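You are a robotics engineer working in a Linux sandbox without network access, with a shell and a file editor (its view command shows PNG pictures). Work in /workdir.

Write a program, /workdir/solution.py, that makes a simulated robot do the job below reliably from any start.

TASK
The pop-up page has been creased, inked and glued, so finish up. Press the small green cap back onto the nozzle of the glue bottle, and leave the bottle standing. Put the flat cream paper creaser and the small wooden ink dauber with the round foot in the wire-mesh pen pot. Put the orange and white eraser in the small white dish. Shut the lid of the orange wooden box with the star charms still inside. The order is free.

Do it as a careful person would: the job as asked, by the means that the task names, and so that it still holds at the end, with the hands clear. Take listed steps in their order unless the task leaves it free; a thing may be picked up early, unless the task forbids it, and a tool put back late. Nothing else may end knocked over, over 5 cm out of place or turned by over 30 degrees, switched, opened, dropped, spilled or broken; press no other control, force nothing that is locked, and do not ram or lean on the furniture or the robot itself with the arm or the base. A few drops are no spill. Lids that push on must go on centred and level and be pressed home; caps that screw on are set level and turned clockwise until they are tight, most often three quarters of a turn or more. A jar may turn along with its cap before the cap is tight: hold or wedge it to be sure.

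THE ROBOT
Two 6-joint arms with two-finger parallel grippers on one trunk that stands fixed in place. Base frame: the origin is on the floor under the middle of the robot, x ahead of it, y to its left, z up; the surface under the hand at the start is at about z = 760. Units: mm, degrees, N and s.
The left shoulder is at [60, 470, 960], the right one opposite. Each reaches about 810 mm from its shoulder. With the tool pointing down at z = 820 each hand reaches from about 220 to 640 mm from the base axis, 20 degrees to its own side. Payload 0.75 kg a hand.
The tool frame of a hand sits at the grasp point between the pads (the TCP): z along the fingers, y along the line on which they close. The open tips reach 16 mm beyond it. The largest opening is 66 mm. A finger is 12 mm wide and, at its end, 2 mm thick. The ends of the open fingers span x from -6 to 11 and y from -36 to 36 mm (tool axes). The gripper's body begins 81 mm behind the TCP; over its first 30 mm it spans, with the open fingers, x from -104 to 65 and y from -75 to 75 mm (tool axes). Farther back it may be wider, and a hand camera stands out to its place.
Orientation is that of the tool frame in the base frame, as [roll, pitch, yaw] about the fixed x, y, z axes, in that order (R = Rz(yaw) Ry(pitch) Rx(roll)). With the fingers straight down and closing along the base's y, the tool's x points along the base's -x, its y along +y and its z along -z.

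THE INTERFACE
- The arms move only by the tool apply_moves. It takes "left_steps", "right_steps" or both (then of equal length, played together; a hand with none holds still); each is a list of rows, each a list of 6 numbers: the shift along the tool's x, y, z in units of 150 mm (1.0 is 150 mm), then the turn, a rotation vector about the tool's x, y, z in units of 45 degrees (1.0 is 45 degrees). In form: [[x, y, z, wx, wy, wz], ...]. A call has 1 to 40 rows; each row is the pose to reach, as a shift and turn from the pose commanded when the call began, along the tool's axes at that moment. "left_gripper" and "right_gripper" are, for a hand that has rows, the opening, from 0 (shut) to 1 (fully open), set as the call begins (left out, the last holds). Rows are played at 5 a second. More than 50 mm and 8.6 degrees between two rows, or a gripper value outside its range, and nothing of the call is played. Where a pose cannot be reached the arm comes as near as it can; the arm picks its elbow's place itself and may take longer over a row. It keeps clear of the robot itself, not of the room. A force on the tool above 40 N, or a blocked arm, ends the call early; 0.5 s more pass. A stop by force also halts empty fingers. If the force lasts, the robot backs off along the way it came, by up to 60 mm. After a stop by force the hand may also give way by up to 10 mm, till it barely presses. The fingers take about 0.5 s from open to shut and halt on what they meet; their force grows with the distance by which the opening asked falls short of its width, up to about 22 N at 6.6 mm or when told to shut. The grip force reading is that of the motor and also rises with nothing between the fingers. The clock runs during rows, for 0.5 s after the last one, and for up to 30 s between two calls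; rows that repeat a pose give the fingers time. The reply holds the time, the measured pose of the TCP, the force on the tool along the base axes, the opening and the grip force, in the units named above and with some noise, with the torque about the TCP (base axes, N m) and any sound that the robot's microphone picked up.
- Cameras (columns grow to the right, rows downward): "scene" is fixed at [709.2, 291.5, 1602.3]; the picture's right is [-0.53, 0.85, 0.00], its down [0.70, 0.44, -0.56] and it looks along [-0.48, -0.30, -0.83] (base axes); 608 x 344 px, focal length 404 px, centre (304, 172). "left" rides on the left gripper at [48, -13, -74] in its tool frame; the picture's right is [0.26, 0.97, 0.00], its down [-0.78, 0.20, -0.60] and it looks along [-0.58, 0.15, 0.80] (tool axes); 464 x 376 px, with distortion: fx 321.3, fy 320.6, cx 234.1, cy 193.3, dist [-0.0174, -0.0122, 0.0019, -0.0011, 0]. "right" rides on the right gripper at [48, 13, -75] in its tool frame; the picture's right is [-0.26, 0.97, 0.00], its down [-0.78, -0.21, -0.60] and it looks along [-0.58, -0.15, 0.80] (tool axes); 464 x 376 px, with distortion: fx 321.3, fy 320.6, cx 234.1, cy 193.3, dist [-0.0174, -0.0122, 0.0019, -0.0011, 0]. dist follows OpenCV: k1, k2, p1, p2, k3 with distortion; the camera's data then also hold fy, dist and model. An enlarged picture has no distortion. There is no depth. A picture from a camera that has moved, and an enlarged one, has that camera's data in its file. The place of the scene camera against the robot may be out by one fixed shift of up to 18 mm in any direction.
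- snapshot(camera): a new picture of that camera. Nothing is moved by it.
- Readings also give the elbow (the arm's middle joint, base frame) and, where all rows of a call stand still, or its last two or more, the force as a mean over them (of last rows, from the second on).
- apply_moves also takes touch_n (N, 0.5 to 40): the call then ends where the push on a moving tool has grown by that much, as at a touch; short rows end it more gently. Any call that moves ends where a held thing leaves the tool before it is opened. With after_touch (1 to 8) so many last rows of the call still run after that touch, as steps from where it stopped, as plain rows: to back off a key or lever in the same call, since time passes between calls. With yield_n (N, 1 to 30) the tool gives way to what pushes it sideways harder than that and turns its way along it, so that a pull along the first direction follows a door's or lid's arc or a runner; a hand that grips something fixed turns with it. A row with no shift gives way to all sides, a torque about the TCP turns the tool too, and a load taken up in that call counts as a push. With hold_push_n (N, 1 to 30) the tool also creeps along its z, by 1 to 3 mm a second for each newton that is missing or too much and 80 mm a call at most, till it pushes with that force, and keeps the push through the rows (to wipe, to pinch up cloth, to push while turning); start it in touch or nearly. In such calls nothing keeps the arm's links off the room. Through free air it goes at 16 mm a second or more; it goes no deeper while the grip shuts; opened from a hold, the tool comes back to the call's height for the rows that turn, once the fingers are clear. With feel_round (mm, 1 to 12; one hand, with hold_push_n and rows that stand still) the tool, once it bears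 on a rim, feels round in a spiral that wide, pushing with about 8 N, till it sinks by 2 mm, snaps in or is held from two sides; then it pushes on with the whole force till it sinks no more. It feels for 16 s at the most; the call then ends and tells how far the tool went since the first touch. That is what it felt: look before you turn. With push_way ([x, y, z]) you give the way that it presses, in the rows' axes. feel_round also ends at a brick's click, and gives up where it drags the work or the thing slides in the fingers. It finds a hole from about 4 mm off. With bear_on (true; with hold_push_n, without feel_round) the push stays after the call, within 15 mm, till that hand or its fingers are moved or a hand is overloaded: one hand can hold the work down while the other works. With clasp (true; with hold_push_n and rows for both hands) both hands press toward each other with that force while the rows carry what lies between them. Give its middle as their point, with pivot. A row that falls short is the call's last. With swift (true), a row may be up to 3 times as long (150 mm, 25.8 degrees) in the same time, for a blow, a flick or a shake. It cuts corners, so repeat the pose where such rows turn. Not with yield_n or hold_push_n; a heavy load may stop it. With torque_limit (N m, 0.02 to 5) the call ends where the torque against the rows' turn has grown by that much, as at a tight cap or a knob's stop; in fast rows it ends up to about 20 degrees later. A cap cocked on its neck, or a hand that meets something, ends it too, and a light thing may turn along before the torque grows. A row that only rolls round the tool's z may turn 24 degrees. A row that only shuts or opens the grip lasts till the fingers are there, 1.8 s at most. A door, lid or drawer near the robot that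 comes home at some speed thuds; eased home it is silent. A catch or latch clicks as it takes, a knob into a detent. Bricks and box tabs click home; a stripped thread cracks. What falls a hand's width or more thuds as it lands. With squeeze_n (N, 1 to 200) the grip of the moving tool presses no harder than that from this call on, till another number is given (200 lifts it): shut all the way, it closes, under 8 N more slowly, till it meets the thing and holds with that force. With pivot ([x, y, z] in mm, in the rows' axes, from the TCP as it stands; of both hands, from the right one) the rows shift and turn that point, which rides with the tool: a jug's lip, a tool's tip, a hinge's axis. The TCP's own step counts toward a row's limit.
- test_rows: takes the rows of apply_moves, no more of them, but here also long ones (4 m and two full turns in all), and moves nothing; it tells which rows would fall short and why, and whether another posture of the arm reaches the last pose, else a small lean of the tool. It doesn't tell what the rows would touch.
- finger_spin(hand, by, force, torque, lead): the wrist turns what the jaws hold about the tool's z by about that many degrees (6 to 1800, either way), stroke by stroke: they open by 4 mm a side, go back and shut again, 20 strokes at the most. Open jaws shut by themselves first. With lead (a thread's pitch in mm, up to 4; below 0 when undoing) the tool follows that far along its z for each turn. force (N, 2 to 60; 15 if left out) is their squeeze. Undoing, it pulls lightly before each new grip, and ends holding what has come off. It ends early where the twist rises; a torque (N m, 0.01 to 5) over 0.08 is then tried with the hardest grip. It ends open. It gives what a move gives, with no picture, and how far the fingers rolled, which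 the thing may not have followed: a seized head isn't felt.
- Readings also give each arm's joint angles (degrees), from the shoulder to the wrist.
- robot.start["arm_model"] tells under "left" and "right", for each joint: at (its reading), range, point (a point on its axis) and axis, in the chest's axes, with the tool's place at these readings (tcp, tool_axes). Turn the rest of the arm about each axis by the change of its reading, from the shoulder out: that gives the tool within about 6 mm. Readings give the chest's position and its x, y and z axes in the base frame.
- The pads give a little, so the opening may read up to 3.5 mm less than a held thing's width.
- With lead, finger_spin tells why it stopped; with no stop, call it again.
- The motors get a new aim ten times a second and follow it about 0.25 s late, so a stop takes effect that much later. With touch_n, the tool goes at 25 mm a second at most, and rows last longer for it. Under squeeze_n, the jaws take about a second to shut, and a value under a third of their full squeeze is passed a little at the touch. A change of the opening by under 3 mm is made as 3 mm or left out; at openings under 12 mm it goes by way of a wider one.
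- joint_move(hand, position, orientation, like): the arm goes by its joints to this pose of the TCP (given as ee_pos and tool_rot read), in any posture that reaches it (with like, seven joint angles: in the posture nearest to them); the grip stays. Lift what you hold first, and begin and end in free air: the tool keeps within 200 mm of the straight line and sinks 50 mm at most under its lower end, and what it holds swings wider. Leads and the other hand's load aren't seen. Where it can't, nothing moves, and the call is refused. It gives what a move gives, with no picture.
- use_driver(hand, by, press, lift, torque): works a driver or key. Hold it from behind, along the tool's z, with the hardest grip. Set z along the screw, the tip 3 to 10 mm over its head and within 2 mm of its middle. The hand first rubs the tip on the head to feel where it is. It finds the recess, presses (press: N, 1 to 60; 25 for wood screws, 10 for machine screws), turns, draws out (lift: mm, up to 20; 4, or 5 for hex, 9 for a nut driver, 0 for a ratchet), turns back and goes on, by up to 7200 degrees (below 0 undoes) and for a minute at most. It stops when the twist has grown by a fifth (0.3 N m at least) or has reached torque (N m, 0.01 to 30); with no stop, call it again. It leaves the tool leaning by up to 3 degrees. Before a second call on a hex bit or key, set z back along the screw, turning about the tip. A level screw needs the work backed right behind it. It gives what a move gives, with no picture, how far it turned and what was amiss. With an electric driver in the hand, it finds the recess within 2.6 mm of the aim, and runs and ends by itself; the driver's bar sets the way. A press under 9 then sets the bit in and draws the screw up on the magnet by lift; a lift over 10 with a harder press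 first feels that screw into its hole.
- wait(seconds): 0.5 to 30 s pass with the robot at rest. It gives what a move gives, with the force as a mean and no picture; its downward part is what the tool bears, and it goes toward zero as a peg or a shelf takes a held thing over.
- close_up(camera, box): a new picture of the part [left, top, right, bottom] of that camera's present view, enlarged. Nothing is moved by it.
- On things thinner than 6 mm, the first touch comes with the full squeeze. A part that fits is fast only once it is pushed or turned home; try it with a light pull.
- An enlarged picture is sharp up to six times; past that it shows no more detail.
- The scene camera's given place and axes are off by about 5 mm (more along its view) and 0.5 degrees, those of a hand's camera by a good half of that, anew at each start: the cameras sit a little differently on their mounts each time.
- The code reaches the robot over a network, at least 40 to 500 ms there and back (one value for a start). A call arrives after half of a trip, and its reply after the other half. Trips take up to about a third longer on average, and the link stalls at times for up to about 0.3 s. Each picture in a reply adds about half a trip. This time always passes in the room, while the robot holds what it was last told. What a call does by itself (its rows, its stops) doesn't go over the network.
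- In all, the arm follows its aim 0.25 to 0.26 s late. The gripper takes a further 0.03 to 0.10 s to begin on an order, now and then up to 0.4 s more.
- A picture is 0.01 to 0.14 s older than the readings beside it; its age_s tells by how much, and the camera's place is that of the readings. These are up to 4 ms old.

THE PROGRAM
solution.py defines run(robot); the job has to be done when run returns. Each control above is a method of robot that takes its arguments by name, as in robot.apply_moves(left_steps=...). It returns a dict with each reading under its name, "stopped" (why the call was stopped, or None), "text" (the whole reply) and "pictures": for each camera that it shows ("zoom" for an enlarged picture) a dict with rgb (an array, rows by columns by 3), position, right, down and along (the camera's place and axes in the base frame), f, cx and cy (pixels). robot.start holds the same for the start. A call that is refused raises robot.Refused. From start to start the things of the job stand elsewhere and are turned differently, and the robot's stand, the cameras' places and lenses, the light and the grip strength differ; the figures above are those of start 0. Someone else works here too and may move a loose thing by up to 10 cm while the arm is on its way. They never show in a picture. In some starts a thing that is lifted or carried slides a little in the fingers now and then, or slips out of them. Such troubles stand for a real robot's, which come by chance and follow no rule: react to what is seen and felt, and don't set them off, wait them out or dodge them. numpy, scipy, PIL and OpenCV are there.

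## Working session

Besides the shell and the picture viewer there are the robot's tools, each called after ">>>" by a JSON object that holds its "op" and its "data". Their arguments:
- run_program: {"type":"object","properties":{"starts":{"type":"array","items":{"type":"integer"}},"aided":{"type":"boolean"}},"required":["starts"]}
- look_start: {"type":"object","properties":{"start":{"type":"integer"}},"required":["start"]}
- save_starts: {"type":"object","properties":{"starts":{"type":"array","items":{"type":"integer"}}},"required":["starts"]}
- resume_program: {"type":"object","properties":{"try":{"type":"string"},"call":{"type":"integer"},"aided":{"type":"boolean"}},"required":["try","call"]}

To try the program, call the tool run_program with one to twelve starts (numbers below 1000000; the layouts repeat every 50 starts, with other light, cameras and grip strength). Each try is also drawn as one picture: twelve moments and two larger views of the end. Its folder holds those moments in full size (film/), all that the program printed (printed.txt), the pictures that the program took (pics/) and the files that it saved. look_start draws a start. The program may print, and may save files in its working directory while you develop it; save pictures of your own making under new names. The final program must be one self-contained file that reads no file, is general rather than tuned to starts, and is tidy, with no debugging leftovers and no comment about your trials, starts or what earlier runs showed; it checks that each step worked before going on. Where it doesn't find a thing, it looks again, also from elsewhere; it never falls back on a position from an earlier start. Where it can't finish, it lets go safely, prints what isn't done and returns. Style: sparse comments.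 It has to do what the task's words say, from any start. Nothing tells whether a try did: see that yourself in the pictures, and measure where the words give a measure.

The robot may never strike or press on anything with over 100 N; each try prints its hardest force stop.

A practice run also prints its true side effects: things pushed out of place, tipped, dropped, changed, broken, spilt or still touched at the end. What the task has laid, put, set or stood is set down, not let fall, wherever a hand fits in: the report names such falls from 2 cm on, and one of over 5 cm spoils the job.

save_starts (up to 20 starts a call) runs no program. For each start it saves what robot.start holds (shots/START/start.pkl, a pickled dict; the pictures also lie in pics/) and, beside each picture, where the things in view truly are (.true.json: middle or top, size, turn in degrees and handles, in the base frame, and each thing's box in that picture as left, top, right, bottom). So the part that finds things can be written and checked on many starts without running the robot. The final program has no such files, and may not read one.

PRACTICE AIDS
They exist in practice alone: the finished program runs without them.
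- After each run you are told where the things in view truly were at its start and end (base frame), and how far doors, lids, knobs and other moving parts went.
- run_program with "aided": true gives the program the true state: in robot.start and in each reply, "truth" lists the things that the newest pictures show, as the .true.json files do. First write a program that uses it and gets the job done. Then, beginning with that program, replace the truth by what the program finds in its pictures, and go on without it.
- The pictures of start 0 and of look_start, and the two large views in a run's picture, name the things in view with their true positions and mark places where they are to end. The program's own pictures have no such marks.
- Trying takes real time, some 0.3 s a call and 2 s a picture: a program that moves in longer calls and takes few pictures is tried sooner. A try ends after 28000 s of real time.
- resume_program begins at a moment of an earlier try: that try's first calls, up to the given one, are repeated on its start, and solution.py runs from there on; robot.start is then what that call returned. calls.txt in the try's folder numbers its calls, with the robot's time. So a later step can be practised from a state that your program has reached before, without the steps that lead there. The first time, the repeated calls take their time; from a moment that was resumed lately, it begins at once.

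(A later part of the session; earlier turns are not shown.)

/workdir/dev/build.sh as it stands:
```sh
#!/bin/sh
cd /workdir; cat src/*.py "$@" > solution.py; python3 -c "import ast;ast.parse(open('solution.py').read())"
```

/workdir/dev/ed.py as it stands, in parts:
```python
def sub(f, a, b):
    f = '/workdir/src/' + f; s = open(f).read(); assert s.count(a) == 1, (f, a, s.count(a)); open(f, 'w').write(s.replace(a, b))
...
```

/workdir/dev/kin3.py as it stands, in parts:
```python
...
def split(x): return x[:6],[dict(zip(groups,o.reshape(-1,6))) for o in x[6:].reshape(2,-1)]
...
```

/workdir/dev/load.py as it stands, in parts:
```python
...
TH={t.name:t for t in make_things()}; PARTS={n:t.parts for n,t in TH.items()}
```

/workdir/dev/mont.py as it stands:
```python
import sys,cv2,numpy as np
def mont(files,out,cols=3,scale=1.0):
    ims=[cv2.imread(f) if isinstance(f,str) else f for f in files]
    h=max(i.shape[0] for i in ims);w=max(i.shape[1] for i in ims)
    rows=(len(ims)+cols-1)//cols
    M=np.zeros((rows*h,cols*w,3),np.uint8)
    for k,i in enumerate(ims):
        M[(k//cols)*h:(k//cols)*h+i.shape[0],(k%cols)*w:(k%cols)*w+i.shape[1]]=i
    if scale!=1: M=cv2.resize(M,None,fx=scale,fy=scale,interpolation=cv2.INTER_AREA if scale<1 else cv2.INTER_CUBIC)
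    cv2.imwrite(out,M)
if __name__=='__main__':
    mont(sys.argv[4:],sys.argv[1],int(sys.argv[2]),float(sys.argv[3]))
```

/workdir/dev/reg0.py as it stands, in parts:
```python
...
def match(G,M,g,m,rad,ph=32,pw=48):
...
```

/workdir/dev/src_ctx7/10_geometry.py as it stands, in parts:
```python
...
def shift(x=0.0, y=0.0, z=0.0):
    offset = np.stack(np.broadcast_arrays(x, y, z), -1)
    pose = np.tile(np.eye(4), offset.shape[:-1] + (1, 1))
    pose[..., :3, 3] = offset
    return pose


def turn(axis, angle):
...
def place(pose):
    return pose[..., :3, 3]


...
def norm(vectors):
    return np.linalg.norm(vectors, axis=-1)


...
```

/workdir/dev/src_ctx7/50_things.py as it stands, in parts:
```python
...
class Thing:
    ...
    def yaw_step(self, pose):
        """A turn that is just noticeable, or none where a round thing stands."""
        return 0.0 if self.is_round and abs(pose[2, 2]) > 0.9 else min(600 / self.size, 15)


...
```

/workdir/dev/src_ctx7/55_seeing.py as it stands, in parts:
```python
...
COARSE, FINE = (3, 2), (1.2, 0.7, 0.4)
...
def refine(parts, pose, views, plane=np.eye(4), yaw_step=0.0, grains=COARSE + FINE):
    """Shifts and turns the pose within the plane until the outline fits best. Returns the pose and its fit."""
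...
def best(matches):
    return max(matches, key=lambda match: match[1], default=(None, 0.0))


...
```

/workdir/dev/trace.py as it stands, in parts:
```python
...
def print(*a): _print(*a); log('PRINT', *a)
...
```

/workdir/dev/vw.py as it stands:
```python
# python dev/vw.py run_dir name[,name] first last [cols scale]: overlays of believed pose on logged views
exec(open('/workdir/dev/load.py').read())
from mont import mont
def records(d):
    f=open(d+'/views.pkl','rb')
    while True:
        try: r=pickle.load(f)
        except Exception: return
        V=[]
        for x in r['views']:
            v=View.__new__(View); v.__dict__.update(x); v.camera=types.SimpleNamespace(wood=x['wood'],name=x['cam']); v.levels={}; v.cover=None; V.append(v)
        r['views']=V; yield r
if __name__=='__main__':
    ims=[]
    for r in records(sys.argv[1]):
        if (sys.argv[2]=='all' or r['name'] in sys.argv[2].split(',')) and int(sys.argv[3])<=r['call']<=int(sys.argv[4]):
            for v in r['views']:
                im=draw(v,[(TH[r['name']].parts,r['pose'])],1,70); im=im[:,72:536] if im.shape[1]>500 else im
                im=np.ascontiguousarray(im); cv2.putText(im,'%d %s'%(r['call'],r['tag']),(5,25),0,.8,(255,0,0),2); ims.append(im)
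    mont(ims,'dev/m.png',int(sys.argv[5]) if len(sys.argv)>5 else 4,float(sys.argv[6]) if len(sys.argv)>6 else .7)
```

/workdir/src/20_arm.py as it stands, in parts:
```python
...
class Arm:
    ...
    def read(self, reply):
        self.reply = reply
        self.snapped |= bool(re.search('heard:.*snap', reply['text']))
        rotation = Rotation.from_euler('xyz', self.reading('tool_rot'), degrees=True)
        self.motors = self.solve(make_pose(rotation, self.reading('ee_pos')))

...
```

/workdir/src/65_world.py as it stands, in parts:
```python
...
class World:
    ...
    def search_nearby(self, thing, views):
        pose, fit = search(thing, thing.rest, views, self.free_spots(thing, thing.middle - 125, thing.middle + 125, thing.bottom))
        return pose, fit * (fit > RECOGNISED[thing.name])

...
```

```bash
cd /workdir && sed -n 1,45p runs/029_start54/trace.txt | cut -c1-200
```

```text
#4 grip 46 t6 left tip [293.2 379.9 995.2] F [11.9 -4.2  2.9] w 46.0
#7 grip 46 t10 right tip [ 293.6 -380.9  995.4] F [8.1 3.6 0.5] w 46.0
#14 grip 66 t16 left tip [ 235.   471.  1063.8] F [5.3 0.8 1.1] w 66.0
#46 grip 66 t74 right tip [ 232.5 -471.7 1065. ] F [ 0.2  0.7 -2.6] w 66.0
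calibrated; bare [239 495] call 77 links 20 [-7.1 -3.5 -0.3 -0.1 -0.4 -0.1  1.4 -0.2 -0.1 -4.2 -0.6 -2.2 -2.6 -2.4 -4.   0.2  0.1 -0.1  1.4 -0.   0.1 -3.2 -3.   4.4 -1.4  1.5  0.3 -0.  -0.2  0.1]
identify bottle True [ 470.4 -126.1  845. ] y0 t0 0.32  true [462.0, -125.0, 845.0] y-30.0 t0 @77
identify creaser True [312.1 242.9 763.5] y-87 t0 0.79  true [306.0, 246.0, 763.0] y-88.0 t0 @77
lid 108 {'name': 'trinket box lid', 'centre': [480.0, -230.0, 821.0], 'handles': [[493.0, -218.0, 857.0]], 'moves': 'turns', 'axis': [0.0, 1.0, 0.0], 'pivot': [466.0, -230.0, 788.0], 'now': 110.0, 'sh
identify box True [ 453.7 -230.7  807.3] y0 t0 0.46 108 true [430.0, -230.0, 774.0] y-90.0 t0 @77
identify dish True [330.4  25.5 772.5] y0 t0 0.71  true [323.0, 27.0, 773.0] y-175.0 t0 @77
identify pot True [440.1 184.2 809. ] y0 t0 0.55  true [434.0, 185.0, 809.0] y111.0 t0 @77
identify dauber True [418.3 312.7 792. ] y0 t0 0.41  true [413.0, 314.0, 795.0] y-38.0 t0 @77
identify eraser True [ 303.  -125.6  766. ] y-172 t0 0.47  true [295.0, -124.0, 766.0] y-172.0 t0 @77
identify cap True [457.8 -31.1 770.1] y0 t0 0.45  true [450.0, -30.0, 771.0] y-90.0 t0 @74
#78 grip 0 t163 right tip [ 245.9 -478.  1067.4] F [ 0.1  1.1 -3.1] w 0.0
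   include 0 [0. 0. 0.]
   track box True [-0.2  1.   0. ] fit 0.37/0.46 call 83 [ 453.6 -229.7  807.3] y0 t0 true [430.0, -230.0, 774.0] y-90.0 t0 @83
   include 0 [0. 0. 0.]
   track box True [-22.5 -11.3   0. ] fit 0.32/0.46 call 87 [ 417.5 -227.7  807.3] y90 t0 true [430.0, -230.0, 774.0] y-90.0 t0 @87
   track box True [ 0.1 -0.2  0. ] fit 0.33/0.46 call 89 [ 417.6 -227.9  807.3] y91 t0 true [430.0, -230.0, 774.0] y-90.0 t0 @89
PRINT Setback: something has shifted.
#91 grip 0 t180 right tip [ 519.1 -229.9  956.7] F [ 1.6 -0.3 -6.9] w 0.0
   include 0 [0. 0. 0.]
   track box False [0. 0. 0.] fit 0.03/0.46 call 95 [ 417.6 -227.9  807.3] y91 t0 true [430.0, -230.0, 774.0] y-90.0 t0 @95
   track box False [0. 0. 0.] fit 0.03/0.46 call 97 [ 417.6 -227.9  807.3] y91 t0 true [430.0, -230.0, 774.0] y-90.0 t0 @97
   track box False [0. 0. 0.] fit 0.03/0.46 call 99 [ 417.6 -227.9  807.3] y91 t0 true [430.0, -230.0, 774.0] y-90.0 t0 @99
   include 0 [0. 0. 0.]
   track box False [0. 0. 0.] fit 0.03/0.46 call 104 [ 417.6 -227.9  807.3] y91 t0 true [430.0, -230.0, 774.0] y-90.0 t0 @104
   track box False [0. 0. 0.] fit 0.03/0.46 call 106 [ 417.6 -227.9  807.3] y91 t0 true [430.0, -230.0, 774.0] y-90.0 t0 @106
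   track box False [0. 0. 0.] fit 0.04/0.46 call 108 [ 417.6 -227.9  807.3] y91 t0 true [430.0, -230.0, 774.0] y-90.0 t0 @108
PRINT Setback: the box is not where it was.
#115 grip 66 t197 left tip [ 236.6  471.9 1062.2] F [-2.5  0.8 -0.4] w 66.0
#127 grip 66 t218 right tip [ 232.2 -472.2 1063. ] F [ 4.3 -1.4  2.3] w 65.8
lid 106 {'name': 'trinket box lid', 'centre': [480.0, -230.0, 821.0], 'handles': [[493.0, -218.0, 857.0]], 'moves': 'turns', 'axis': [0.0, 1.0, 0.0], 'pivot': [466.0, -230.0, 788.0], 'now': 110.0, 'sh
identify box True [ 452.  -230.5  807.6] y0 t0 0.47 106 true [430.0, -230.0, 774.0] y-90.0 t0 @138
#139 grip 0 t244 right tip [ 232.9 -471.5 1063.4] F [ 2.1  1.7 -0.4] w 0.0
   include 0 [0. 0. 0.]
   track box True [1.4 4.1 0. ] fit 0.29/0.47 call 143 [ 453.3 -226.8  807.6] y-2 t0 true [430.0, -230.0, 774.0] y-90.0 t0 @143
   track box True [0.  0.1 0. ] fit 0.30/0.47 call 145 [ 453.4 -226.7  807.6] y-2 t0 true [430.0, -230.0, 774.0] y-90.0 t0 @145
   include 0 [0. 0. 0.]
   track box True [ 0.4 -0.4  0. ] fit 0.29/0.47 call 149 [ 453.8 -226.7  807.6] y0 t0 true [430.0, -230.0, 774.0] y-90.0 t0 @149
   approach [-19.3  -0.   -0. ] cost 0.0 q [ 28. -39.  58.   0.  71.  47.] tilt 0
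   call 152 apply_moves None ['heard: thud']
   press [0.0, 0.0, 0.0] F10 [0.1, -0.0, -0.1] F13 snapped False z 794.1
#157 grip 66 t265 right tip [ 421.5 -228.3  958.2] F [-1.7 -0.9 -7.3] w 66.0
```

```bash
cd /workdir && cat src/65_world.py
```

```text
# ---------------------------------------------------------------- the table and what is on it

RECOGNISED = {'cap': 0.19, 'bottle': 0.18, 'dauber': 0.2, 'pot': 0.25, 'dish': 0.3, 'eraser': 0.26, 'creaser': 0.33, 'box': 0.2}
# Place, heading and tilt of the left hand for looking over the table; the right hand mirrors them.
LOOKOUTS = [(300, 380, 1010, 0, -10), (260, 230, 1020, 0, -5), (270, 70, 1020, -10, 0), (400, 200, 1000, -80, 0),
            (430, 300, 1000, -140, -10)]
ODD_LOOKOUTS = [(310, 290, 1010, -80, 25), (290, 320, 1000, -180, -40), (320, 10, 1010, 130, -40), (500, 360, 1010, -160, 15),
                (300, 40, 1000, -140, -30), (450, 240, 1010, 40, -40), (400, 20, 1000, 80, -40), (320, 150, 1000, 50, 20),
                (350, 290, 1000, 140, -40), (390, 380, 1000, 100, -40)]
PARKING = (240, 470, 1080, 0, 0)


class World:
    """Knows where the things are, and keeps that up to date from pictures."""

    def __init__(self, robot, arms):
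        self.arms, self.scene = arms, Camera(robot)
        self.things = {thing.name: thing for thing in sorted(make_things(), key=lambda thing: -thing.size)}
        self.room = Thing('room', [], [Block([-200, -700, 600], [182, 700, TABLE + 72])])
        self.room.pose = np.eye(4)

    def obstacles(self, *ignored):
        return [thing for thing in (self.room, *self.things.values()) if thing.pose is not None and thing not in ignored]

    def scene_mosaic(self):
        """As few enlarged pictures as cover the work area."""
        frame, views = self.scene.present_frame(), []
        pixels = frame.project(np.transpose(grid(*(np.arange(a + 20, b, 20) for a, b in WORK_AREA.T), [TABLE])))
        pixels, half = pixels[frame.contains(pixels)], frame.size / 6
        middles = np.transpose(grid(*(np.linspace(a, b - a, 25) for a, b in zip(half, frame.size))))
        while len(pixels) > 8:
            covered = np.all(np.abs(pixels - middles[:, None]) < half - 2, -1)
            best = covered.sum(1).argmax()
            views.append(self.scene.shoot(middles[best], 3))
            pixels = pixels[~covered[best]]
        return views

    def survey(self, lookouts):
        """Pictures of the whole table from the scene camera, and from each hand at the lookouts."""
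        for arm in self.arms:
            arm.go_to(*PARKING)
        scene_views, hand_views = self.scene_mosaic(), []
        for arm in self.arms:
            arm.grip(OPENING)
            for lookout in lookouts:
                arm.go_to(*lookout)
                hand_views.append(arm.camera.shoot())
            arm.go_to(*PARKING)
        return scene_views, hand_views

    def calibrate(self):
        """Returns the pictures that it took."""
        fingertips = []
        for arm in self.arms:
            arm.go_to(*LOOKOUTS[0])
            arm.grip(46)
            view = arm.camera.shoot(arm.camera.frame.centre - [0, 43], 2)
            fingertips.append((view, arm.width, find_finger_corners(view, arm.width)))
        scene_views, hand_views = self.survey(LOOKOUTS + ODD_LOOKOUTS)
        self.calibration = Calibration(self.arms, scene_views, fingertips)
        if not self.calibration.solve(hand_views):
            raise Trouble('the cameras could not be matched to each other')
        views = scene_views + hand_views
        for camera in (self.scene, *(arm.camera for arm in self.arms)):
            camera.wood = wood_tint([view for view in views if view.camera is camera])
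        self.mark_clutter(scene_views)
        return views

    def mark_clutter(self, views):
        """The craft things lie beyond the bare strip of the table."""
        images, middle = [from_above(view) for view in views], np.abs(MAP_CORNER[1] + np.arange(MAP_SHAPE[1])) < 250
        share = sum(bare_wood(*image) @ middle for image in images) / (sum(1.0 * valid @ middle for _, valid in images) + 1)
        self.bare = MAP_CORNER[0] + np.flatnonzero(share > 0.25)[[0, -1]]
        self.room.solids += [Block([self.bare[1] + 6, -700, 600], [900, 700, MAT - 2]),
                             Block([self.bare[1] + 110, -700, 600], [900, 700, TABLE + 65])]

    def free_spots(self, thing, low, high, height=TABLE):
        spots = spots_between(low, high, height)
        for other in self.obstacles(thing, self.room):
            if other.loose:
                spots = spots[gap_to(other, spots[:, None] + 6 * UP, 0) > 0]
        return spots

    def surfaces(self, thing):
        """All spots on which a thing may have come down."""
        near, far = self.bare
        spots = [self.free_spots(thing, (near - 10, -580), (far + 10, 580)), spots_between((far, -580), (far + 140, 580), MAT)]
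        for other, reach, height in ((self.things['dish'], 24, 5), (self.things['box'], 44, 35)):
            if other.pose is not None:
                spots.append(spots_between(place(other.pose) - reach, place(other.pose) + reach, TABLE + height))
        return np.vstack(spots)

    def identify(self, thing, views):
        """Whether the thing shows anywhere, in any of the ways it may rest."""
        mark_cover(views, self.obstacles(thing))
        fallen = thing.fit and thing.grips is not None
        spots = self.surfaces(thing) if fallen else self.free_spots(thing, *WORK_AREA)
        pose, fit, rest = best((*search(thing, rest, views, spots), rest) for rest in thing.rests)
        if fit < RECOGNISED[thing.name]:
            return False
        if fallen and not thing.is_round:
            pose, fit = best([(pose, fit + 0.05), match_leaning(thing, pose, views)])
        thing.pose, thing.rest, thing.fit, thing.loose = pose, rest, fit, True
        if isinstance(thing, Box):
            self.measure_lid(views)
        return True

    def look_for(self, wanted):
        """Whether a new look over the whole table, with empty hands, shows the thing."""
        views = sum(self.survey(LOOKOUTS), [])
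        self.check_places(views, wanted)
        return self.identify(wanted, views)

    def measure_lid(self, views):
        """Its own weight mostly keeps the lid shut or wide open, so these angles are favoured."""
        box, face = self.things['box'], np.transpose(grid([-60, -45, -30], np.arange(-40, 41, 10), [2]))
        shifts = shift(*grid(*[np.arange(-3, 4)] * 2))

        def fit(angle):
            lid = box.pose @ Box.HINGE @ turn('y', angle)
            colour = has_colour('orange', carry(lid, face), views, 0.6).mean()
            return agreement([Box.LID], shifts @ lid, views, 1.5)[0].max() * (1 + colour) * np.interp(angle, [0, 6, 90, 100], [1.25, 1, 1, 1.8])

        box.set_lid(max(range(0, 114, 2), key=fit))

    def track(self, thing, views):
        """Whether the pictures show the thing at or near its place, which they then correct."""
        mark_cover(views, self.obstacles(thing))
        pose, fit = best(refine(thing.parts, thing.pose, views, yaw_step=thing.yaw_step(thing.pose), grains=grains)
                         for grains in (COARSE + FINE, FINE))
        if fit < 0.6 * thing.fit and in_sight(thing, thing.pose, views):
            pose, fit = best([(pose, fit), self.search_nearby(thing, views)])
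        if fit > 0.75 * RECOGNISED[thing.name]:
            thing.pose = pose
        return thing.pose is pose

    def is_gone(self, thing, views):
        """Whether the pictures show the thing's place without it."""
        mark_cover(views, self.obstacles(thing))
        return in_sight(thing, thing.pose, views) and refine(thing.parts, thing.pose, views, grains=FINE)[1] < 0.27 * thing.fit

    def check_places(self, views, ignored):
        """Corrects the place of each loose thing that is gone from there and clearly seen nearby."""
        for thing in self.obstacles(self.room, ignored):
            if thing.loose and self.is_gone(thing, views):
                pose, fit = self.search_nearby(thing, views)
                if fit > 0.6 * thing.fit and in_sight(thing, pose, views):
                    thing.pose = pose

    def search_nearby(self, thing, views):
        pose, fit = search(thing, thing.rest, views, self.free_spots(thing, thing.middle - 125, thing.middle + 125, thing.bottom))
        return pose, fit * (fit > RECOGNISED[thing.name])

    def pictures(self, arm, point, span):
        return [self.scene.shoot_at(point, span), arm.camera.shoot_at(point, span)]

    def watch(self, arm, wanted):
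        """Looks whether anything has been moved. Returns whether the wanted thing was seen at rest."""
        views = [self.scene.shoot_at(np.r_[WORK_AREA.mean(0), TABLE], 750), arm.camera.shoot()]
        self.calibration.include(views[1])
        self.check_places(views, wanted)
        if wanted is None:
            return True
        for span in (wanted.size + 90, wanted.size + 200, wanted.size + 90):
            before = wanted.pose
            if self.track(wanted, [self.scene.shoot_at(wanted.middle, span), views[1]]) and norm(place(wanted.pose) - place(before)) < 3:
                return True
            views[1] = arm.camera.shoot()
        return False

    def inspect(self, arm, point, span, slant=0):
        """Pictures of the point from the hand, at that slant from straight above, and from the scene camera."""
        tools = set_on(aim(*grid(np.arange(-180, 180, 15), np.arange(-30, 41, 5))), hand_spheres(arm, OPENING), SAFE_HEIGHT)
        cameras = tools @ arm.camera.mount
        sights = cameras[:, :3, :3] @ [0, -0.25, 1]
        tools = moved(tools, point - place(cameras) - sights * ((point[2] - cameras[:, 2, 3]) / sights[:, 2])[:, None])
        cost = (risk(arm, np.stack([tools, tools], 1), OPENING, self.obstacles()) + norm(arm.solve(tools) - arm.joints) / 100
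                + ((angle_between(sights, -UP) - slant) / 8) ** 2)
        arm.grip(OPENING)
        arm.travel(tools[cost.argmin()])
        view = arm.camera.shoot_at(point, span)
        arm.go_to(*PARKING)
        return [view, self.scene.shoot_at(point, span)]

    def inspect_load(self, arm):
        thing = arm.load
        views = self.pictures(arm, carry(arm.pose @ arm.in_hand, thing.points).mean(0), thing.size + 40)
        arm.in_hand = match_load(thing, arm.pose, arm.in_hand, views)
```

```bash
cd /workdir && cat dev/vw2.py | head -40; cat dev/lost.py | head -40; cat dev/ed.py
```

```text
# python dev/vw2.py name tag cols scale run_dirs...: overlays for one tag over several runs
exec(open('/workdir/dev/vw.py').read().split("if __name__")[0])
ims=[]
for d in sys.argv[5:]:
    for r in records(d):
        if r['name']==sys.argv[1] and r['tag']==sys.argv[2]:
            for v in r['views']:
                im=draw(v,[(TH[r['name']].parts,r['pose'])],1,50); im=im[:,72:536] if im.shape[1]>500 else im
                im=np.ascontiguousarray(im); cv2.putText(im,'s%s %d'%(d.split('start')[1],r['call']),(5,25),0,.8,(255,0,0),2); ims.append(im)
mont(ims,'dev/m.png',int(sys.argv[3]),float(sys.argv[4]))
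# python dev/lost.py files...: identify() and planning on saved surveys after drops
exec(open('/workdir/dev/load.py').read())
ARMS=load(4,True)[1]; SC=load(4,True)[2][0].camera
def world(f):
    R=pickle.load(open(f,'rb')); V=[]
    for d in R['views']:
        v=View.__new__(View); v.__dict__.update(d); v.camera=types.SimpleNamespace(wood=d['wood']); v.levels={}; v.cover=None; V.append(v)
    W=World.__new__(World); W.things={t.name:t for t in make_things()}; W.bare=R['bare']; W.scene=SC
    W.room=Thing('room',[],[Block([-200,-700,600],[182,700,832]),Block([W.bare[1]+6,-700,600],[900,700,MAT-2]),Block([W.bare[1]+110,-700,600],[900,700,TABLE+65])]); W.room.pose=np.eye(4)
    for n,(p,fit) in R['poses'].items(): W.things[n].pose,W.things[n].fit=p,fit
    W.things['box'].set_lid(R['lid']); return R,W,V
if __name__=='__main__':
  for f in sys.argv[1:]:
    R,W,V=world(f); t=W.things[R['name']]; t.pose=None; t0=time.time(); ok=W.identify(t,V); T=R['truth'][TN[t.name]]; dt=time.time()-t0
    P=t.points; mid=carry(t.pose,(P.min(0)+P.max(0))[None]/2)[0] if ok else None
    sp=W.surfaces(t); sp=sp[norm(sp[:,:2]-T['centre'][:2])>max(t.size*0.75,40)]
    fp=best(search(t,r,V,sp) for r in t.rests)
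    o='%s %s %s t%.0f %.2f true %s t%s | false %.2f %s %.0fs'%(f[14:].replace('lost_','')[:-4],ok,mid,angle_between(t.pose[:3,2],UP) if ok else 0,t.fit,T['centre'],T['tilt'],fp[1],place(fp[0]).round() if fp[1] else '',dt)
    if ok:
        J=Job.__new__(Job); J.arms=ARMS; J.world=W; J.things=W.things
        goal={'cap':lambda:OnNozzle(t,W.things['bottle'],W),'eraser':lambda:InDish(t,W.things['dish'],W),'dauber':lambda:StandingInPot(t,W.things['pot'],W),'creaser':lambda:LeaningInPot(t,W.things['pot'],W)}[t.name]()
        c,g,u=J.plan_pick(goal)
        if c>=100: c,g,u=J.plan_pick(Aside(t,W)); o+=' aside'
        o+=' cost %.0f o%.0f %s'%(c,g.opening-t.width,u*[1,1,g.lean,1])
    print(o,flush=True)
def sub(f, a, b):
    f = '/workdir/src/' + f; s = open(f).read(); assert s.count(a) == 1, (f, a, s.count(a)); open(f, 'w').write(s.replace(a, b))
def between(f, a, b, new):
    f = '/workdir/src/' + f; s = open(f).read(); i = s.index(a); j = s.index(b, i) if b else len(s); open(f, 'w').write(s[:i] + new + s[j:])
```

```bash
cd /workdir && cat src/55_seeing.py; sed -n 1,200p src/50_things.py
```

```text
# ---------------------------------------------------------------- seeing

# Lowest and highest tint of each colour, against the tint of the table's wood.
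COLOURS = {
    'green': ([-2.0, -0.3, -2.0], [-0.3, 0.2, 0.1]),
    'orange': ([0.08, 0.18, -1.2], [1.0, 2.0, 0.1]),
    'white': ([-0.3, -0.32, -0.2], [-0.08, -0.09, 0.7]),
    'cream': ([-0.25, -0.2, 0.0], [-0.08, -0.06, 0.7]),
    'dull': ([-0.25, -0.2, -0.9], [-0.03, 0.02, 0.7]),
    'pale': ([-0.25, -0.3, -0.8], [-0.02, -0.03, 0.7]),
    'mesh': ([-0.4, -0.5, -0.8], [0.0, 0.0, 0.7]),
    'wooden': ([-0.06, -0.05, -0.8], [0.2, 0.22, 0.4]),
    'robot': ([-0.33, -0.6, -9.0], [0.05, 0.05, -1.1]),
}
COARSE, FINE = (3, 2), (1.2, 0.7, 0.4)
SEEN = 0.13


def likeness(tints, colours):
    low, high = np.moveaxis(np.array([COLOURS[colour] for colour in colours], np.float32), 1, 0)
    return np.clip(1 - (np.maximum(low - tints, tints - high) / np.float32([0.05, 0.05, 0.2])).max(-1), 0, 1)


def features(view, level):
    """Tints, and edges as vectors at twice their normal's angle, of the picture shrunk by the level's scale."""
    if level not in view.levels:
        scale = 2 ** (level / 2)
        image = blur(view.rgb.astype(np.float32), 0.7 * scale)
        image = cv2.warpAffine(image, np.eye(2, 3) / scale, tuple((view.size / scale).astype(int).tolist()))
        tints = tint(image) - np.float32(view.camera.wood)
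        weighted = tints * np.float32([1.5, 1.2, 1])
        dx, dy = cv2.Sobel(weighted, -1, 1, 0) / 8, cv2.Sobel(weighted, -1, 0, 1) / 8
        xx, yy, xy = (dx * dx).sum(2), (dy * dy).sum(2), (dx * dy).sum(2)
        strongest = cv2.dilate(xx + yy, np.ones((5, 5))) + 0.018 ** 2
        view.levels[level] = tints, np.dstack([xx - yy, 2 * xy]) / np.sqrt(strongest * (xx + yy + 0.018 ** 2))[..., None]
    return view.levels[level]


def sample(image, pixels, outside):
    return cv2.remap(image, pixels.astype(np.float32), None, cv2.INTER_LINEAR, borderValue=(outside,) * 3)


def mark_cover(views, things):
    """Notes in the pictures where the things may hide another, and how far away they are."""
    parts = [carry(thing.pose, points) for thing in things if thing.parts
             for points in [part.points for part in thing.parts if part.opaque] or [thing.points]]
    for view in views:
        cover = np.full(view.size[::-1], 1e4, np.float32)
        for points in sorted(parts, key=lambda points: -view.depth(points).mean()):
            if view.depth(points).min() > 20:
                cv2.fillConvexPoly(cover, cv2.convexHull(view.project(points).astype(np.int32)), view.depth(points).mean())
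        view.cover = cv2.erode(cover, np.ones((5, 5)))


def outline(parts, pose, view, count):
    """About so many points along the parts' visible outlines, with their outward directions in the picture."""
    hulls = []
    for part in sorted(parts, key=lambda part: norm(carry(pose, part.points).mean(0) - place(view.pose))):
        pixels = view.project(carry(pose, part.points))
        ring = cv2.convexHull(pixels.astype(np.float32), returnPoints=False).ravel()
        sides = np.roll(pixels[ring], -1, 0) - pixels[ring]
        hulls.append((part, part.points[ring], pixels[ring], unit(sides[:, ::-1] * [1, -1]), np.r_[0, np.cumsum(norm(sides))]))
    spacing, found = sum(hull[-1][-1] for hull in hulls) / count, []
    for k, (part, corners, _, normals, lengths) in enumerate(hulls):
        marks = np.interp(np.arange(spacing / 2, lengths[-1], spacing), lengths, np.arange(len(lengths)))
        side, along = marks.astype(int), marks[:, None] % 1
        points = corners[side] * (1 - along) + np.roll(corners, -1, 0)[side] * along
        pixels, shown = view.project(carry(pose, points)), np.ones(len(points), bool)
        for nearer, _, its_pixels, its_normals, _ in hulls[:k]:
            if nearer.opaque:
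                shown &= np.sum((pixels[:, None] - its_pixels) * its_normals, -1).max(1) > 0.5
        found.append((points[shown], normals[side][shown], np.full(shown.sum(), part.colour)))
    return [np.concatenate(column) for column in zip(*found)]


def agreement(parts, poses, views, grain, count=60):
    """How well the outline at each of some similar poses fits edges about the grain wide, and in how many views it shows."""
    middle = poses[len(poses) // 2]
    centre, total, shown = carry(middle, parts[0].points).mean(0), np.zeros(len(poses)), np.zeros(len(poses))
    for view in views:
        depth = view.depth(centre)
        if depth < 50 or not view.contains(view.project(centre), -110 * view.f / depth):
            continue
        level = max(0, int(round(2 * np.log2(grain * view.f / depth))))
        tints, edges = features(view, level)
        points, normals, colours = outline(parts, middle, view, count)
        pixels = view.project(carry(poses, points)) / 2 ** (level / 2)
        inside = sample(tints, pixels - 1.5 * normals, -5)
        visible = (inside[..., 0] > -3) * (1 - likeness(inside, ['robot']))
        if view.cover is not None:
            visible *= sample(view.cover, pixels * 2 ** (level / 2), 1e4) > depth - 20
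        across = np.sum(sample(edges, pixels, 0) * np.c_[normals[:, 0] ** 2 - normals[:, 1] ** 2, 2 * normals.prod(1)], -1)
        total += np.mean(visible * likeness(inside, colours) * across, 1)
        shown += visible.mean(1)
    return total / (shown + 0.25), shown


def fit_of(parts, pose, views):
    return agreement(parts, pose[None], views, 1.0, 100)[0][0]


def in_sight(thing, pose, views):
    return agreement(thing.parts, pose[None], views, 3)[1][0] > 0.75


def refine(parts, pose, views, plane=np.eye(4), yaw_step=0.0, grains=COARSE + FINE):
    """Shifts and turns the pose within the plane until the outline fits best. Returns the pose and its fit."""
    for grain in grains:
        centre = carry(pose, np.vstack([part.points for part in parts])).mean(0)
        frame = shift(*centre - place(plane)) @ plane
        x, y, yaw = grid(np.arange(-3, 4) / 2, np.arange(-3, 4) / 2, np.arange(-2, 3) / 2 if yaw_step else [0])
        poses = frame @ shift(x * grain, y * grain) @ turn('z', yaw * yaw_step * grain / 3) @ inverse(frame) @ pose
        pose = poses[agreement(parts, poses, views, grain, 100)[0].argmax()]
    return pose, fit_of(parts, pose, views)


def best(matches):
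    return max(matches, key=lambda match: match[1], default=(None, 0.0))


def match_leaning(thing, pose, views):
    """The best match near the pose for a long thing that lies with one end on something."""
    poses = set_on(pose @ turn('y', [-15, -11, -8, -6, -4, 4, 6, 8, 11, 15]), thing_spheres(thing), TABLE)
    return best(refine(thing.parts, pose, views, yaw_step=thing.yaw_step(pose), grains=2 * COARSE + FINE) for pose in poses)


def match_load(thing, tool, in_hand, views):
    """The pose in the hand that fits the pictures best. A thing may slide, and turn, between the fingers."""
    parts, pinch = thing.shaded_parts, tool @ shift(*FINGERTIPS - [0, 0, 3]) @ turn('x', 90)
    last_known = inverse(pinch) @ tool @ in_hand
    reach, matches = min(thing.size / 3, 20), []
    step = min(250 / thing.size, 6)
    x, y = grid(*[np.linspace(-reach, reach, 2 * int(reach / 1.5) + 1)] * 2)
    for angle in step * np.arange(-int(25 / step), int(25 / step) + 1):
        poses = pinch @ shift(x, y) @ turn('z', angle) @ last_known
        fits = agreement(parts, poses, views, 2, 80)[0] - 0.003 * np.hypot(x, y) - 0.004 * abs(angle)
        matches.append((poses[fits.argmax()], fits.max(), angle))

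    def judged(pose, yaw_step):
        pose, fit = refine(parts, pose, views, pinch, yaw_step, FINE)
        change = as_vector(inverse(pinch) @ pose @ inverse(last_known))
        return pose, fit - 0.003 * norm(change[:3]) - 0.004 * norm(change[3:]) - 0.03 * bool(yaw_step)

    matches.sort(key=lambda match: -match[1])
    pose, _ = best([(tool @ in_hand, max(fit_of(parts, tool @ in_hand, views) + 0.01, SEEN)), judged(tool @ in_hand, 0)]
                   + [judged(pose, 2 * step * bool(angle)) for pose, _, angle in matches[:4]])
    return inverse(tool) @ pose


def has_colour(colour, points, views, share=0.3):
    """Which points have the colour in that share of the views that show them."""
    votes, shown = np.zeros(len(points)), np.zeros(len(points))
    for view in views:
        tints = sample(features(view, 2)[0], view.project(points)[None] / 2, -5)[0]
        visible = (tints[:, 0] > -3) * (1 - likeness(tints, ['robot']))
        votes, shown = votes + visible * likeness(tints, [colour]), shown + visible
    return votes > share * shown + 0.01


def spots_between(low, high, height):
    return np.transpose(grid(np.arange(low[0], high[0], 4), np.arange(low[1], high[1], 4), [height]))


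def search(thing, rest, views, spots):
    """The pose and fit of the best match for a thing that rests in the given way on one of the spots."""
    yaw_step, found = thing.yaw_step(rest), []
    if yaw_step:
        middles = np.array_split(spots + UP * carry(rest, thing.parts[0].points)[:, 2].mean(), len(spots) // 20000 + 1)
        spots = spots[np.concatenate([has_colour(thing.parts[0].colour, part, views) for part in middles])]
    cells = (spots - np.r_[WORK_AREA[0], TABLE]) // (160 if yaw_step else 64) @ [1, 100, 10000]
    for cell in np.unique(cells):
        own = spots[cells == cell]
        near = sorted((view for view in views if view.contains(view.project(own), 10).mean() > 0.3),
                      key=lambda view: norm(own.mean(0) - place(view.pose)) / view.f)
        for yaw in np.arange(0, 360, 2 * yaw_step) if yaw_step else [0]:
            poses = shift(*own.T) @ (turn('z', yaw) @ rest)
            fit, shown = agreement(thing.parts, poses, near[:4 if yaw_step else 8], 3, 24 if yaw_step else 40)
            fit *= shown / (shown + 0.7)
            found.append((fit.max(), poses[fit.argmax()]))
    found.sort(key=lambda pair: -pair[0])
    poses = [pose for fit, pose in found[:60] if fit > 0.35 * found[0][0]]
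    poses.sort(key=lambda pose: -agreement(thing.parts, pose[None], views, 3)[0][0])
    return best(refine(thing.parts, pose, views, yaw_step=yaw_step) for pose in poses[:5] + [pose for _, pose in found[:2]])


# ---------------------------------------------------------------- things

class Part:
    """A convex piece of a thing as the cameras see it. A thing's origin is the middle of its foot."""

    def __init__(self, colour, points, opaque=True):
        self.colour, self.points, self.opaque = colour, np.array(points, float), opaque


def turned(colour, *profile, opaque=True):
    angles = np.radians(np.arange(0, 360, 10))
    return Part(colour, [(r * np.cos(a), r * np.sin(a), z) for r, z in profile for a in angles], opaque)


def slab(colour, half_outline, bottom, top):
    return Part(colour, [(x, side * y, z) for x, y in half_outline for side in (-1, 1) for z in (bottom, top)])


class Block:
    """A piece of a thing as the hands have to keep clear of it."""

    def __init__(self, low, high, pose=np.eye(4)):
        self.low, self.high, self.pose = np.float32(low), np.float32(high), pose

    def coordinates(self, points):
        return carry(inverse(self.pose), points)

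    def distance(self, points):
        local = self.coordinates(points)
        beyond = np.maximum(self.low - local, local - self.high)
        return norm(np.maximum(beyond, 0)) + np.minimum(beyond.max(-1), 0)

    def surface(self):
        return np.transpose(grid(*(np.linspace(a, b, int((b - a) / 14) + 2) for a, b in zip(self.low, self.high))))


class Ring(Block):
    def __init__(self, radii, heights):
        super().__init__([radii[0] or -radii[1], heights[0]], [radii[1], heights[1]])

    def coordinates(self, points):
        return np.c_[norm(points[:, :2]), points[:, 2]]

    def surface(self):
        angle, z = grid(np.radians(np.arange(0, 360, 45)), np.linspace(self.low[1], self.high[1], 3))
        return np.c_[self.high[0] * np.cos(angle), self.high[0] * np.sin(angle), z]


class Thing:
    """Grips lie on the line between two points, across which the thing is so wide. Rests are ways it may lie."""

    def __init__(self, name, parts, solids, grips=None, width=0.0, rests=()):
        self.name, self.parts, self.solids, self.width = name, parts, solids, width
        self.grips = None if grips is None else np.array(grips, float)
        self.rests = [self.resting(rest) for rest in (np.eye(4), *rests)]
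        self.pose, self.rest, self.fit, self.loose = None, self.rests[0], 0.0, True

    @property
    def points(self):
        return np.vstack([part.points for part in self.parts])

    @property
    def shaded_parts(self):
        """The parts as they look upright, or in the hand's shadow."""
        return [Part({'cream': 'dull', 'white': 'pale'}.get(part.colour, part.colour), part.points, part.opaque) for part in self.parts]

    @property
    def is_round(self):
        return isinstance(self.solids[0], Ring)

    @property
    def middle(self):
        return carry(self.pose, self.points).mean(0)

    @property
    def bottom(self):
        return self.pose[2, 3] - self.rest[2, 3]

    @property
    def size(self):
        return np.ptp(self.points, axis=0).max()

    def resting(self, orientation):
        """The pose so oriented with its middle over the origin and its lowest point at no height."""
        points = carry(orientation, np.vstack([solid.surface() for solid in self.solids]))
        return shift(*-(points.min(0) + points.max(0))[:2] / 2, -points[:, 2].min()) @ orientation

    def yaw_step(self, pose):
        """A turn that is just noticeable, or none where a round thing stands."""
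        return 0.0 if self.is_round and abs(pose[2, 2]) > 0.9 else min(600 / self.size, 15)


class Box(Thing):
    HINGE, LID = shift(35.5, 0, 28), slab('orange', [(-70, 50), (0, 50)], 0, 5)
    SHUT = 8

    def __init__(self):
        super().__init__('box', [slab('orange', [(-35, 48), (-33, 50), (33, 50), (35, 48)], 0, 28)],
                         [Block([-35, -50, 0], [35, 50, 28])])
        self.set_lid(110)

    def set_lid(self, angle):
        lid, self.angle = self.HINGE @ turn('y', angle), angle
        self.parts[1:] = [Part('orange', carry(lid, self.LID.points))]
        self.solids[1:] = [Block([-72, -50, 0], [0, 50, 5], lid)]


def make_things():
    creaser = slab('cream', [(-74, 0.3), (-58, 6.5), (-35, 9), (-5, 10.1), (67.5, 10), (72.5, 7), (75, 3)], 3.5, 4.3)
    return [
        Thing('cap', [turned('green', (6.4, 0), (4.2, 20.3))], [Ring((0, 6.4), (0, 2)), Ring((0, 4.4), (2, 20.3))],
              [(0, 0, 11), (0, 0, 13)], 11, [turn('y', 96)]),
        Thing('bottle', [turned('pale', (17, 0), (19, 3), (19, 19)), turned('green', (19, 19), (19, 28.5)),
                         turned('pale', (19, 28.5), (19, 87.5)), turned('green', (19, 87.5), (19, 98.5)),
                         turned('pale', (19, 98.5), (19, 113), (12.7, 129)),
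                         turned('green', (12.7, 129), (12.7, 141.3), (11.2, 142.8)), turned('pale', (4, 145), (1.4, 170))],
              [Ring((0, 19), (0, 122)), Ring((0, 13), (122, 144)), Ring((0, 4), (144, 172))]),
        Thing('dauber', [turned('wooden', (6.5, 14), (11.7, 47), (11, 64)), turned('wooden', (11, 64), opaque=False),
                         turned('wooden', (16, 6), (16, 14)), turned('pale', (15.5, 0), (15.5, 6))],
              [Ring((0, 16), (0, 14)), Ring((0, 11.5), (14, 66))], [(0, 0, 54), (0, 0, 60)], 23, [turn('y', 95)]),
        Thing('pot', [turned('mesh', (41, 0), (41, 10), opaque=False), turned('mesh', (41, 10), opaque=False),
                      turned('mesh', (41, 98), opaque=False), turned('mesh', (38, 98), opaque=False)],
              [Ring((38, 41.5), (0, 98))]),
        Thing('dish', [turned('white', (33, 0), (49.5, 23), (49.5, 25))], [Ring((37, 43), (0, 13)), Ring((42, 50), (13, 25))]),
        Thing('eraser', [slab('orange', [(-29.5, 11.2), (8.5, 11.2)], 0, 12), slab('white', [(8.5, 10.5), (31, 10.5)], 0, 12)],
              [Block([-31, -11, 0], [31, 11, 12])], [(-10, 0, 6), (4, 0, 6)], 22, [turn('x', 90)]),
        Thing('creaser', [Part('cream', [*creaser.points, *slab('cream', [(-45, 2), (66, 3)], 1, 6).points])],
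              [Block([-58, -10, 0], [75, 10, 6]), Block([-75, -3, 1], [-58, 3, 5])], [(-10, 0, 3), (62, 0, 3)], 20),
        Box(),
    ]
```

```bash
cd /workdir && cat dev/vw.py | head -30; cat > dev/jump.py <<'E'
# local fit against the fit after a jump, for every tracked jump
import re
exec(open('/workdir/dev/vw.py').read().split("if __name__")[0])
for d in sys.argv[1:]:
    yaws={}; jumps=[]
    for l in open(d+'/trace.txt'):
        m=re.match(r'identify (\w+) True .*?\] y(-?\d+)',l)
        if m: yaws[m[1]]=float(m[2])
        m=re.match(r'   track (\w+) (\w+) \[(.*?)\] fit (\S+)/(\S+) call (\d+) \[(.*?)\] y(-?\d+) t\d+ true \[(.*?)\]',l)
        if m:
            dd=np.array(m[3].split(),float); y=float(m[8])
            if norm(dd)>10: jumps.append((m[1],int(m[6]),dd,yaws.get(m[1],y)-y,m[4],m[5],np.array(m[7].split(),float)-np.array(m[9].split(','),float)))
            yaws[m[1]]=y
    if not jumps: continue
    for r in records(d):
        for n,c,dd,dy,f,f0,err in jumps:
            if r['tag']=='track' and r['name']==n and r['call']==c:
                t=TH[n]; p=r['pose']; old=shift(*place(p)-dd)@turn('z',dy)@shift(*-place(p))@p
                loc=best(refine(t.parts,old,r['views'],yaw_step=t.yaw_step(old),grains=g) for g in (COARSE+FINE,FINE))[1]
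                print(d[5:],n,c,'jump %.0f'%norm(dd),'local %.2f new %s of %s'%(loc,f,f0),'err',err[:2].round(),flush=True)
E
export OMP_NUM_THREADS=1 OPENBLAS_NUM_THREADS=1; timeout 500 python3 dev/jump.py runs/02[5-9]_start* 2>&1 | tail -50
```

```text
# python dev/vw.py run_dir name[,name] first last [cols scale]: overlays of believed pose on logged views
exec(open('/workdir/dev/load.py').read())
from mont import mont
def records(d):
    f=open(d+'/views.pkl','rb')
    while True:
        try: r=pickle.load(f)
        except Exception: return
        V=[]
        for x in r['views']:
            v=View.__new__(View); v.__dict__.update(x); v.camera=types.SimpleNamespace(wood=x['wood'],name=x['cam']); v.levels={}; v.cover=None; V.append(v)
        r['views']=V; yield r
if __name__=='__main__':
    ims=[]
    for r in records(sys.argv[1]):
        if (sys.argv[2]=='all' or r['name'] in sys.argv[2].split(',')) and int(sys.argv[3])<=r['call']<=int(sys.argv[4]):
            for v in r['views']:
                im=draw(v,[(TH[r['name']].parts,r['pose'])],1,70); im=im[:,72:536] if im.shape[1]>500 else im
                im=np.ascontiguousarray(im); cv2.putText(im,'%d %s'%(r['call'],r['tag']),(5,25),0,.8,(255,0,0),2); ims.append(im)
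    mont(ims,'dev/m.png',int(sys.argv[5]) if len(sys.argv)>5 else 4,float(sys.argv[6]) if len(sys.argv)>6 else .7)
025_start56 eraser 107 jump 83 local 0.00 new 0.41 of 0.51 err [ 5. -0.]
026_start66 creaser 240 jump 96 local 0.00 new 0.72 of 0.76 err [4. 2.]
029_start51 dish 126 jump 95 local 0.07 new 0.34 of 0.66 err [-4.  2.]
029_start51 pot 230 jump 80 local 0.03 new 0.47 of 0.54 err [-4.  3.]
029_start51 pot 286 jump 80 local 0.02 new 0.31 of 0.54 err [-4.  2.]
029_start52 dish 183 jump 95 local 0.06 new 0.46 of 0.73 err [ 6. -0.]
029_start52 pot 298 jump 80 local 0.06 new 0.50 of 0.55 err [7. 0.]
029_start52 pot 354 jump 80 local 0.05 new 0.44 of 0.55 err [6. 0.]
029_start54 box 87 jump 25 local 0.32 new 0.32 of 0.46 err [-12.   2.]
029_start54 dish 195 jump 95 local 0.05 new 0.50 of 0.71 err [ 7. -2.]
029_start54 pot 297 jump 80 local -0.01 new 0.33 of 0.55 err [ 6. -0.]
029_start54 pot 350 jump 80 local -0.00 new 0.45 of 0.55 err [ 6. -1.]
029_start62 dish 129 jump 95 local 0.02 new 0.45 of 0.67 err [ 3. -5.]
029_start62 pot 236 jump 80 local 0.06 new 0.37 of 0.55 err [ 5. -5.]
029_start62 pot 292 jump 80 local 0.04 new 0.52 of 0.55 err [ 5. -5.]
```

```bash
cd /workdir && python3 - <<'E'
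exec(open('dev/ed.py').read())
sub('65_world.py', """            pose, fit = best([(pose, fit), self.search_nearby(thing, views)])
""", """            elsewhere = self.search_nearby(thing, views)
            if elsewhere[1] > 1.5 * fit:
                pose, fit = elsewhere
""")
E
dev/build.sh && python3 - <<'E'
import ast,re,collections
s=open('/workdir/solution.py').read(); T=ast.parse(s)
used=collections.Counter()
for n in ast.walk(T):
    if isinstance(n,ast.Name) and isinstance(n.ctx,ast.Load): used[n.id]+=1
    if isinstance(n,ast.Attribute) and isinstance(n.ctx,ast.Load): used[n.attr]+=1
for n in ast.walk(T):
    if isinstance(n,(ast.FunctionDef,ast.ClassDef)) and not used[n.name] and not n.name.startswith('__'): print('def',n.name,n.lineno)
    if isinstance(n,ast.Name) and isinstance(n.ctx,ast.Store) and not used[n.id] and n.id!='_': print('name',n.id,n.lineno)
    if isinstance(n,ast.Attribute) and isinstance(n.ctx,ast.Store) and not used[n.attr]: print('attr',n.attr,n.lineno)
    if isinstance(n,(ast.Import,ast.ImportFrom)):
        for a in n.names:
            if not used[(a.asname or a.name).split('.')[0]]: print('import',a.name)
    if isinstance(n,ast.FunctionDef):
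        loads={m.id for m in ast.walk(n) if isinstance(m,ast.Name) and isinstance(m.ctx,ast.Load)}
        for m in ast.walk(n):
            if isinstance(m,ast.Name) and isinstance(m.ctx,ast.Store) and m.id not in loads and m.id!='_': print('local',n.name,m.id,m.lineno)
        for a in n.args.args:
            if a.arg not in loads and a.arg not in('self','cls','_'): print('arg',n.name,a.arg,n.lineno)
print([ (i+1,len(l)) for i,l in enumerate(s.split('\n')) if len(l)>130])
print(re.findall(r'.*(?:truth|open\(|pickle|sleep|aided).*',s))
E
```

```text
def run 1706
[(292, 131), (571, 132), (644, 136), (1010, 131), (1019, 135), (1058, 134), (1105, 136), (1176, 134), (1180, 149), (1203, 134), (1361, 144), (1407, 137)]
[]
```

```bash
cd /workdir && for n in 292 571 644 1010 1019 1058 1105 1176 1180 1203 1361 1407; do sed -n "${n}p" solution.py; done; sed -n 1,30p solution.py
```

```text
        """Pushes a point of the tool down with each force in turn, keeps the soft joints from yielding sideways, and eases off."""
                slopes[np.arange(len(rows)), shared + 6 * rows + k] = (misfit(errors + 0.01 * all_at_once) - now)[:len(rows)] / 0.01
        return [Part({'cream': 'dull', 'white': 'pale'}.get(part.colour, part.colour), part.points, part.opaque) for part in self.parts]
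    return excess(38 - angle_between(own, UP), 8) + np.minimum(excess(10 - gap, 5), 8) + excess(45 - angle_between(own, other), 12)
        children = np.clip(parents + random.normal(0, spread * spans, parents.shape) * (random.random(parents.shape) < 0.5), low, high)
                + 10 * numbers[:, 2] ** 2 + excess(self.poses(numbers)[1] - 2, 0.7) + excess(self.thing.width + 20 - self.opening, 4))
                + risk(self.arm, self.ways(numbers), 0, self.world.obstacles()) + (numbers[:, 1] / 10) ** 2 + (numbers[:, 2] / 12) ** 2)
        return set_on(poses, thing_spheres(self.thing), self.target.pose[2, 3] + self.FLOOR + drop), (lean / 3) ** 2 + (drop / 4) ** 2
        self.thing.pose = best([(shift(*floor), SEEN), search(self.thing, np.eye(4), views[:1], spots_between(floor - 24, floor + 25, floor[2]))])[0]
        self.thing.pose = self.target.pose @ turn('z', 2.0 * warmth.argmax()) @ shift(-35, 0, self.FLOOR) @ turn('y', -54) @ shift(75)
            return agreement([Box.LID], shifts @ lid, views, 1.5)[0].max() * (1 + colour) * np.interp(angle, [0, 6, 90, 100], [1.25, 1, 1, 1.8])
            if self.track(wanted, [self.scene.shoot_at(wanted.middle, span), views[1]]) and norm(place(wanted.pose) - place(before)) < 3:
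"""Tidies the craft table: caps the glue, puts the tools and the eraser away, shuts the box.

Lengths are in mm, angles in degrees, poses are 4 x 4 matrices (or stacks of them) in the base frame.
"""
import itertools
import re

import cv2
import numpy as np
from scipy.linalg import block_diag
from scipy.spatial.transform import Rotation

TABLE, MAT = 760.0, 774.0
WORK_AREA = np.array([[230, -400], [570, 470]])
UP = np.array([0.0, 0.0, 1.0])


class Trouble(Exception):
    """A step did not go as planned and has to be begun anew."""


# ---------------------------------------------------------------- geometry

def shift(x=0.0, y=0.0, z=0.0):
    offset = np.stack(np.broadcast_arrays(x, y, z), -1)
    pose = np.tile(np.eye(4), offset.shape[:-1] + (1, 1))
    pose[..., :3, 3] = offset
    return pose
```

```bash
cd /workdir && grep -n -B4 -A3 "SEEN), search(self.thing" src/62_goals.py; grep -n -B3 -A2 "Part({'cream'" src/50_things.py; grep -n -B4 -A2 "children = np.clip" src/60_planning.py;  grep -n -B4 -A2 "self.FLOOR + drop" src/62_goals.py
```

```text
69-        return set_on(poses, thing_spheres(self.thing), self.target.pose[2, 3] + self.FLOOR + drop), (lean / 3) ** 2 + (drop / 4) ** 2
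70-
71-    def reached(self, views):
72-        floor = place(self.target.pose) + self.FLOOR * UP
73:        self.thing.pose = best([(shift(*floor), SEEN), search(self.thing, np.eye(4), views[:1], spots_between(floor - 24, floor + 25, floor[2]))])[0]
74-        return self.coloured_area('wooden', 32, [self.FLOOR], views[:1]) > 300
75-
76-
62-    @property
63-    def shaded_parts(self):
64-        """The parts as they look upright, or in the hand's shadow."""
65:        return [Part({'cream': 'dull', 'white': 'pale'}.get(part.colour, part.colour), part.points, part.opaque) for part in self.parts]
66-
67-    @property
119-    tried, spans = random.uniform(low, high, (2500, len(low))), np.subtract(high, low)
120-    costs = np.concatenate([cost(part) for part in np.split(tried, 10)])
121-    for spread in 0.25 * 0.75 ** np.arange(10):
122-        parents = tried[random.choice(np.argsort(costs)[:40], 250)]
123:        children = np.clip(parents + random.normal(0, spread * spans, parents.shape) * (random.random(parents.shape) < 0.5), low, high)
124-        tried, costs = np.vstack([tried, children]), np.r_[costs, cost(children)]
125-    return costs.min(), tried[costs.argmin()]
65-
66-    def poses(self, numbers):
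67-        yaw, lean, x, y, drop = numbers.T
68-        poses = shift(x, y) @ shift(*place(self.target.pose)) @ turn('z', yaw) @ turn('y', lean)
69:        return set_on(poses, thing_spheres(self.thing), self.target.pose[2, 3] + self.FLOOR + drop), (lean / 3) ** 2 + (drop / 4) ** 2
70-
71-    def reached(self, views):
```

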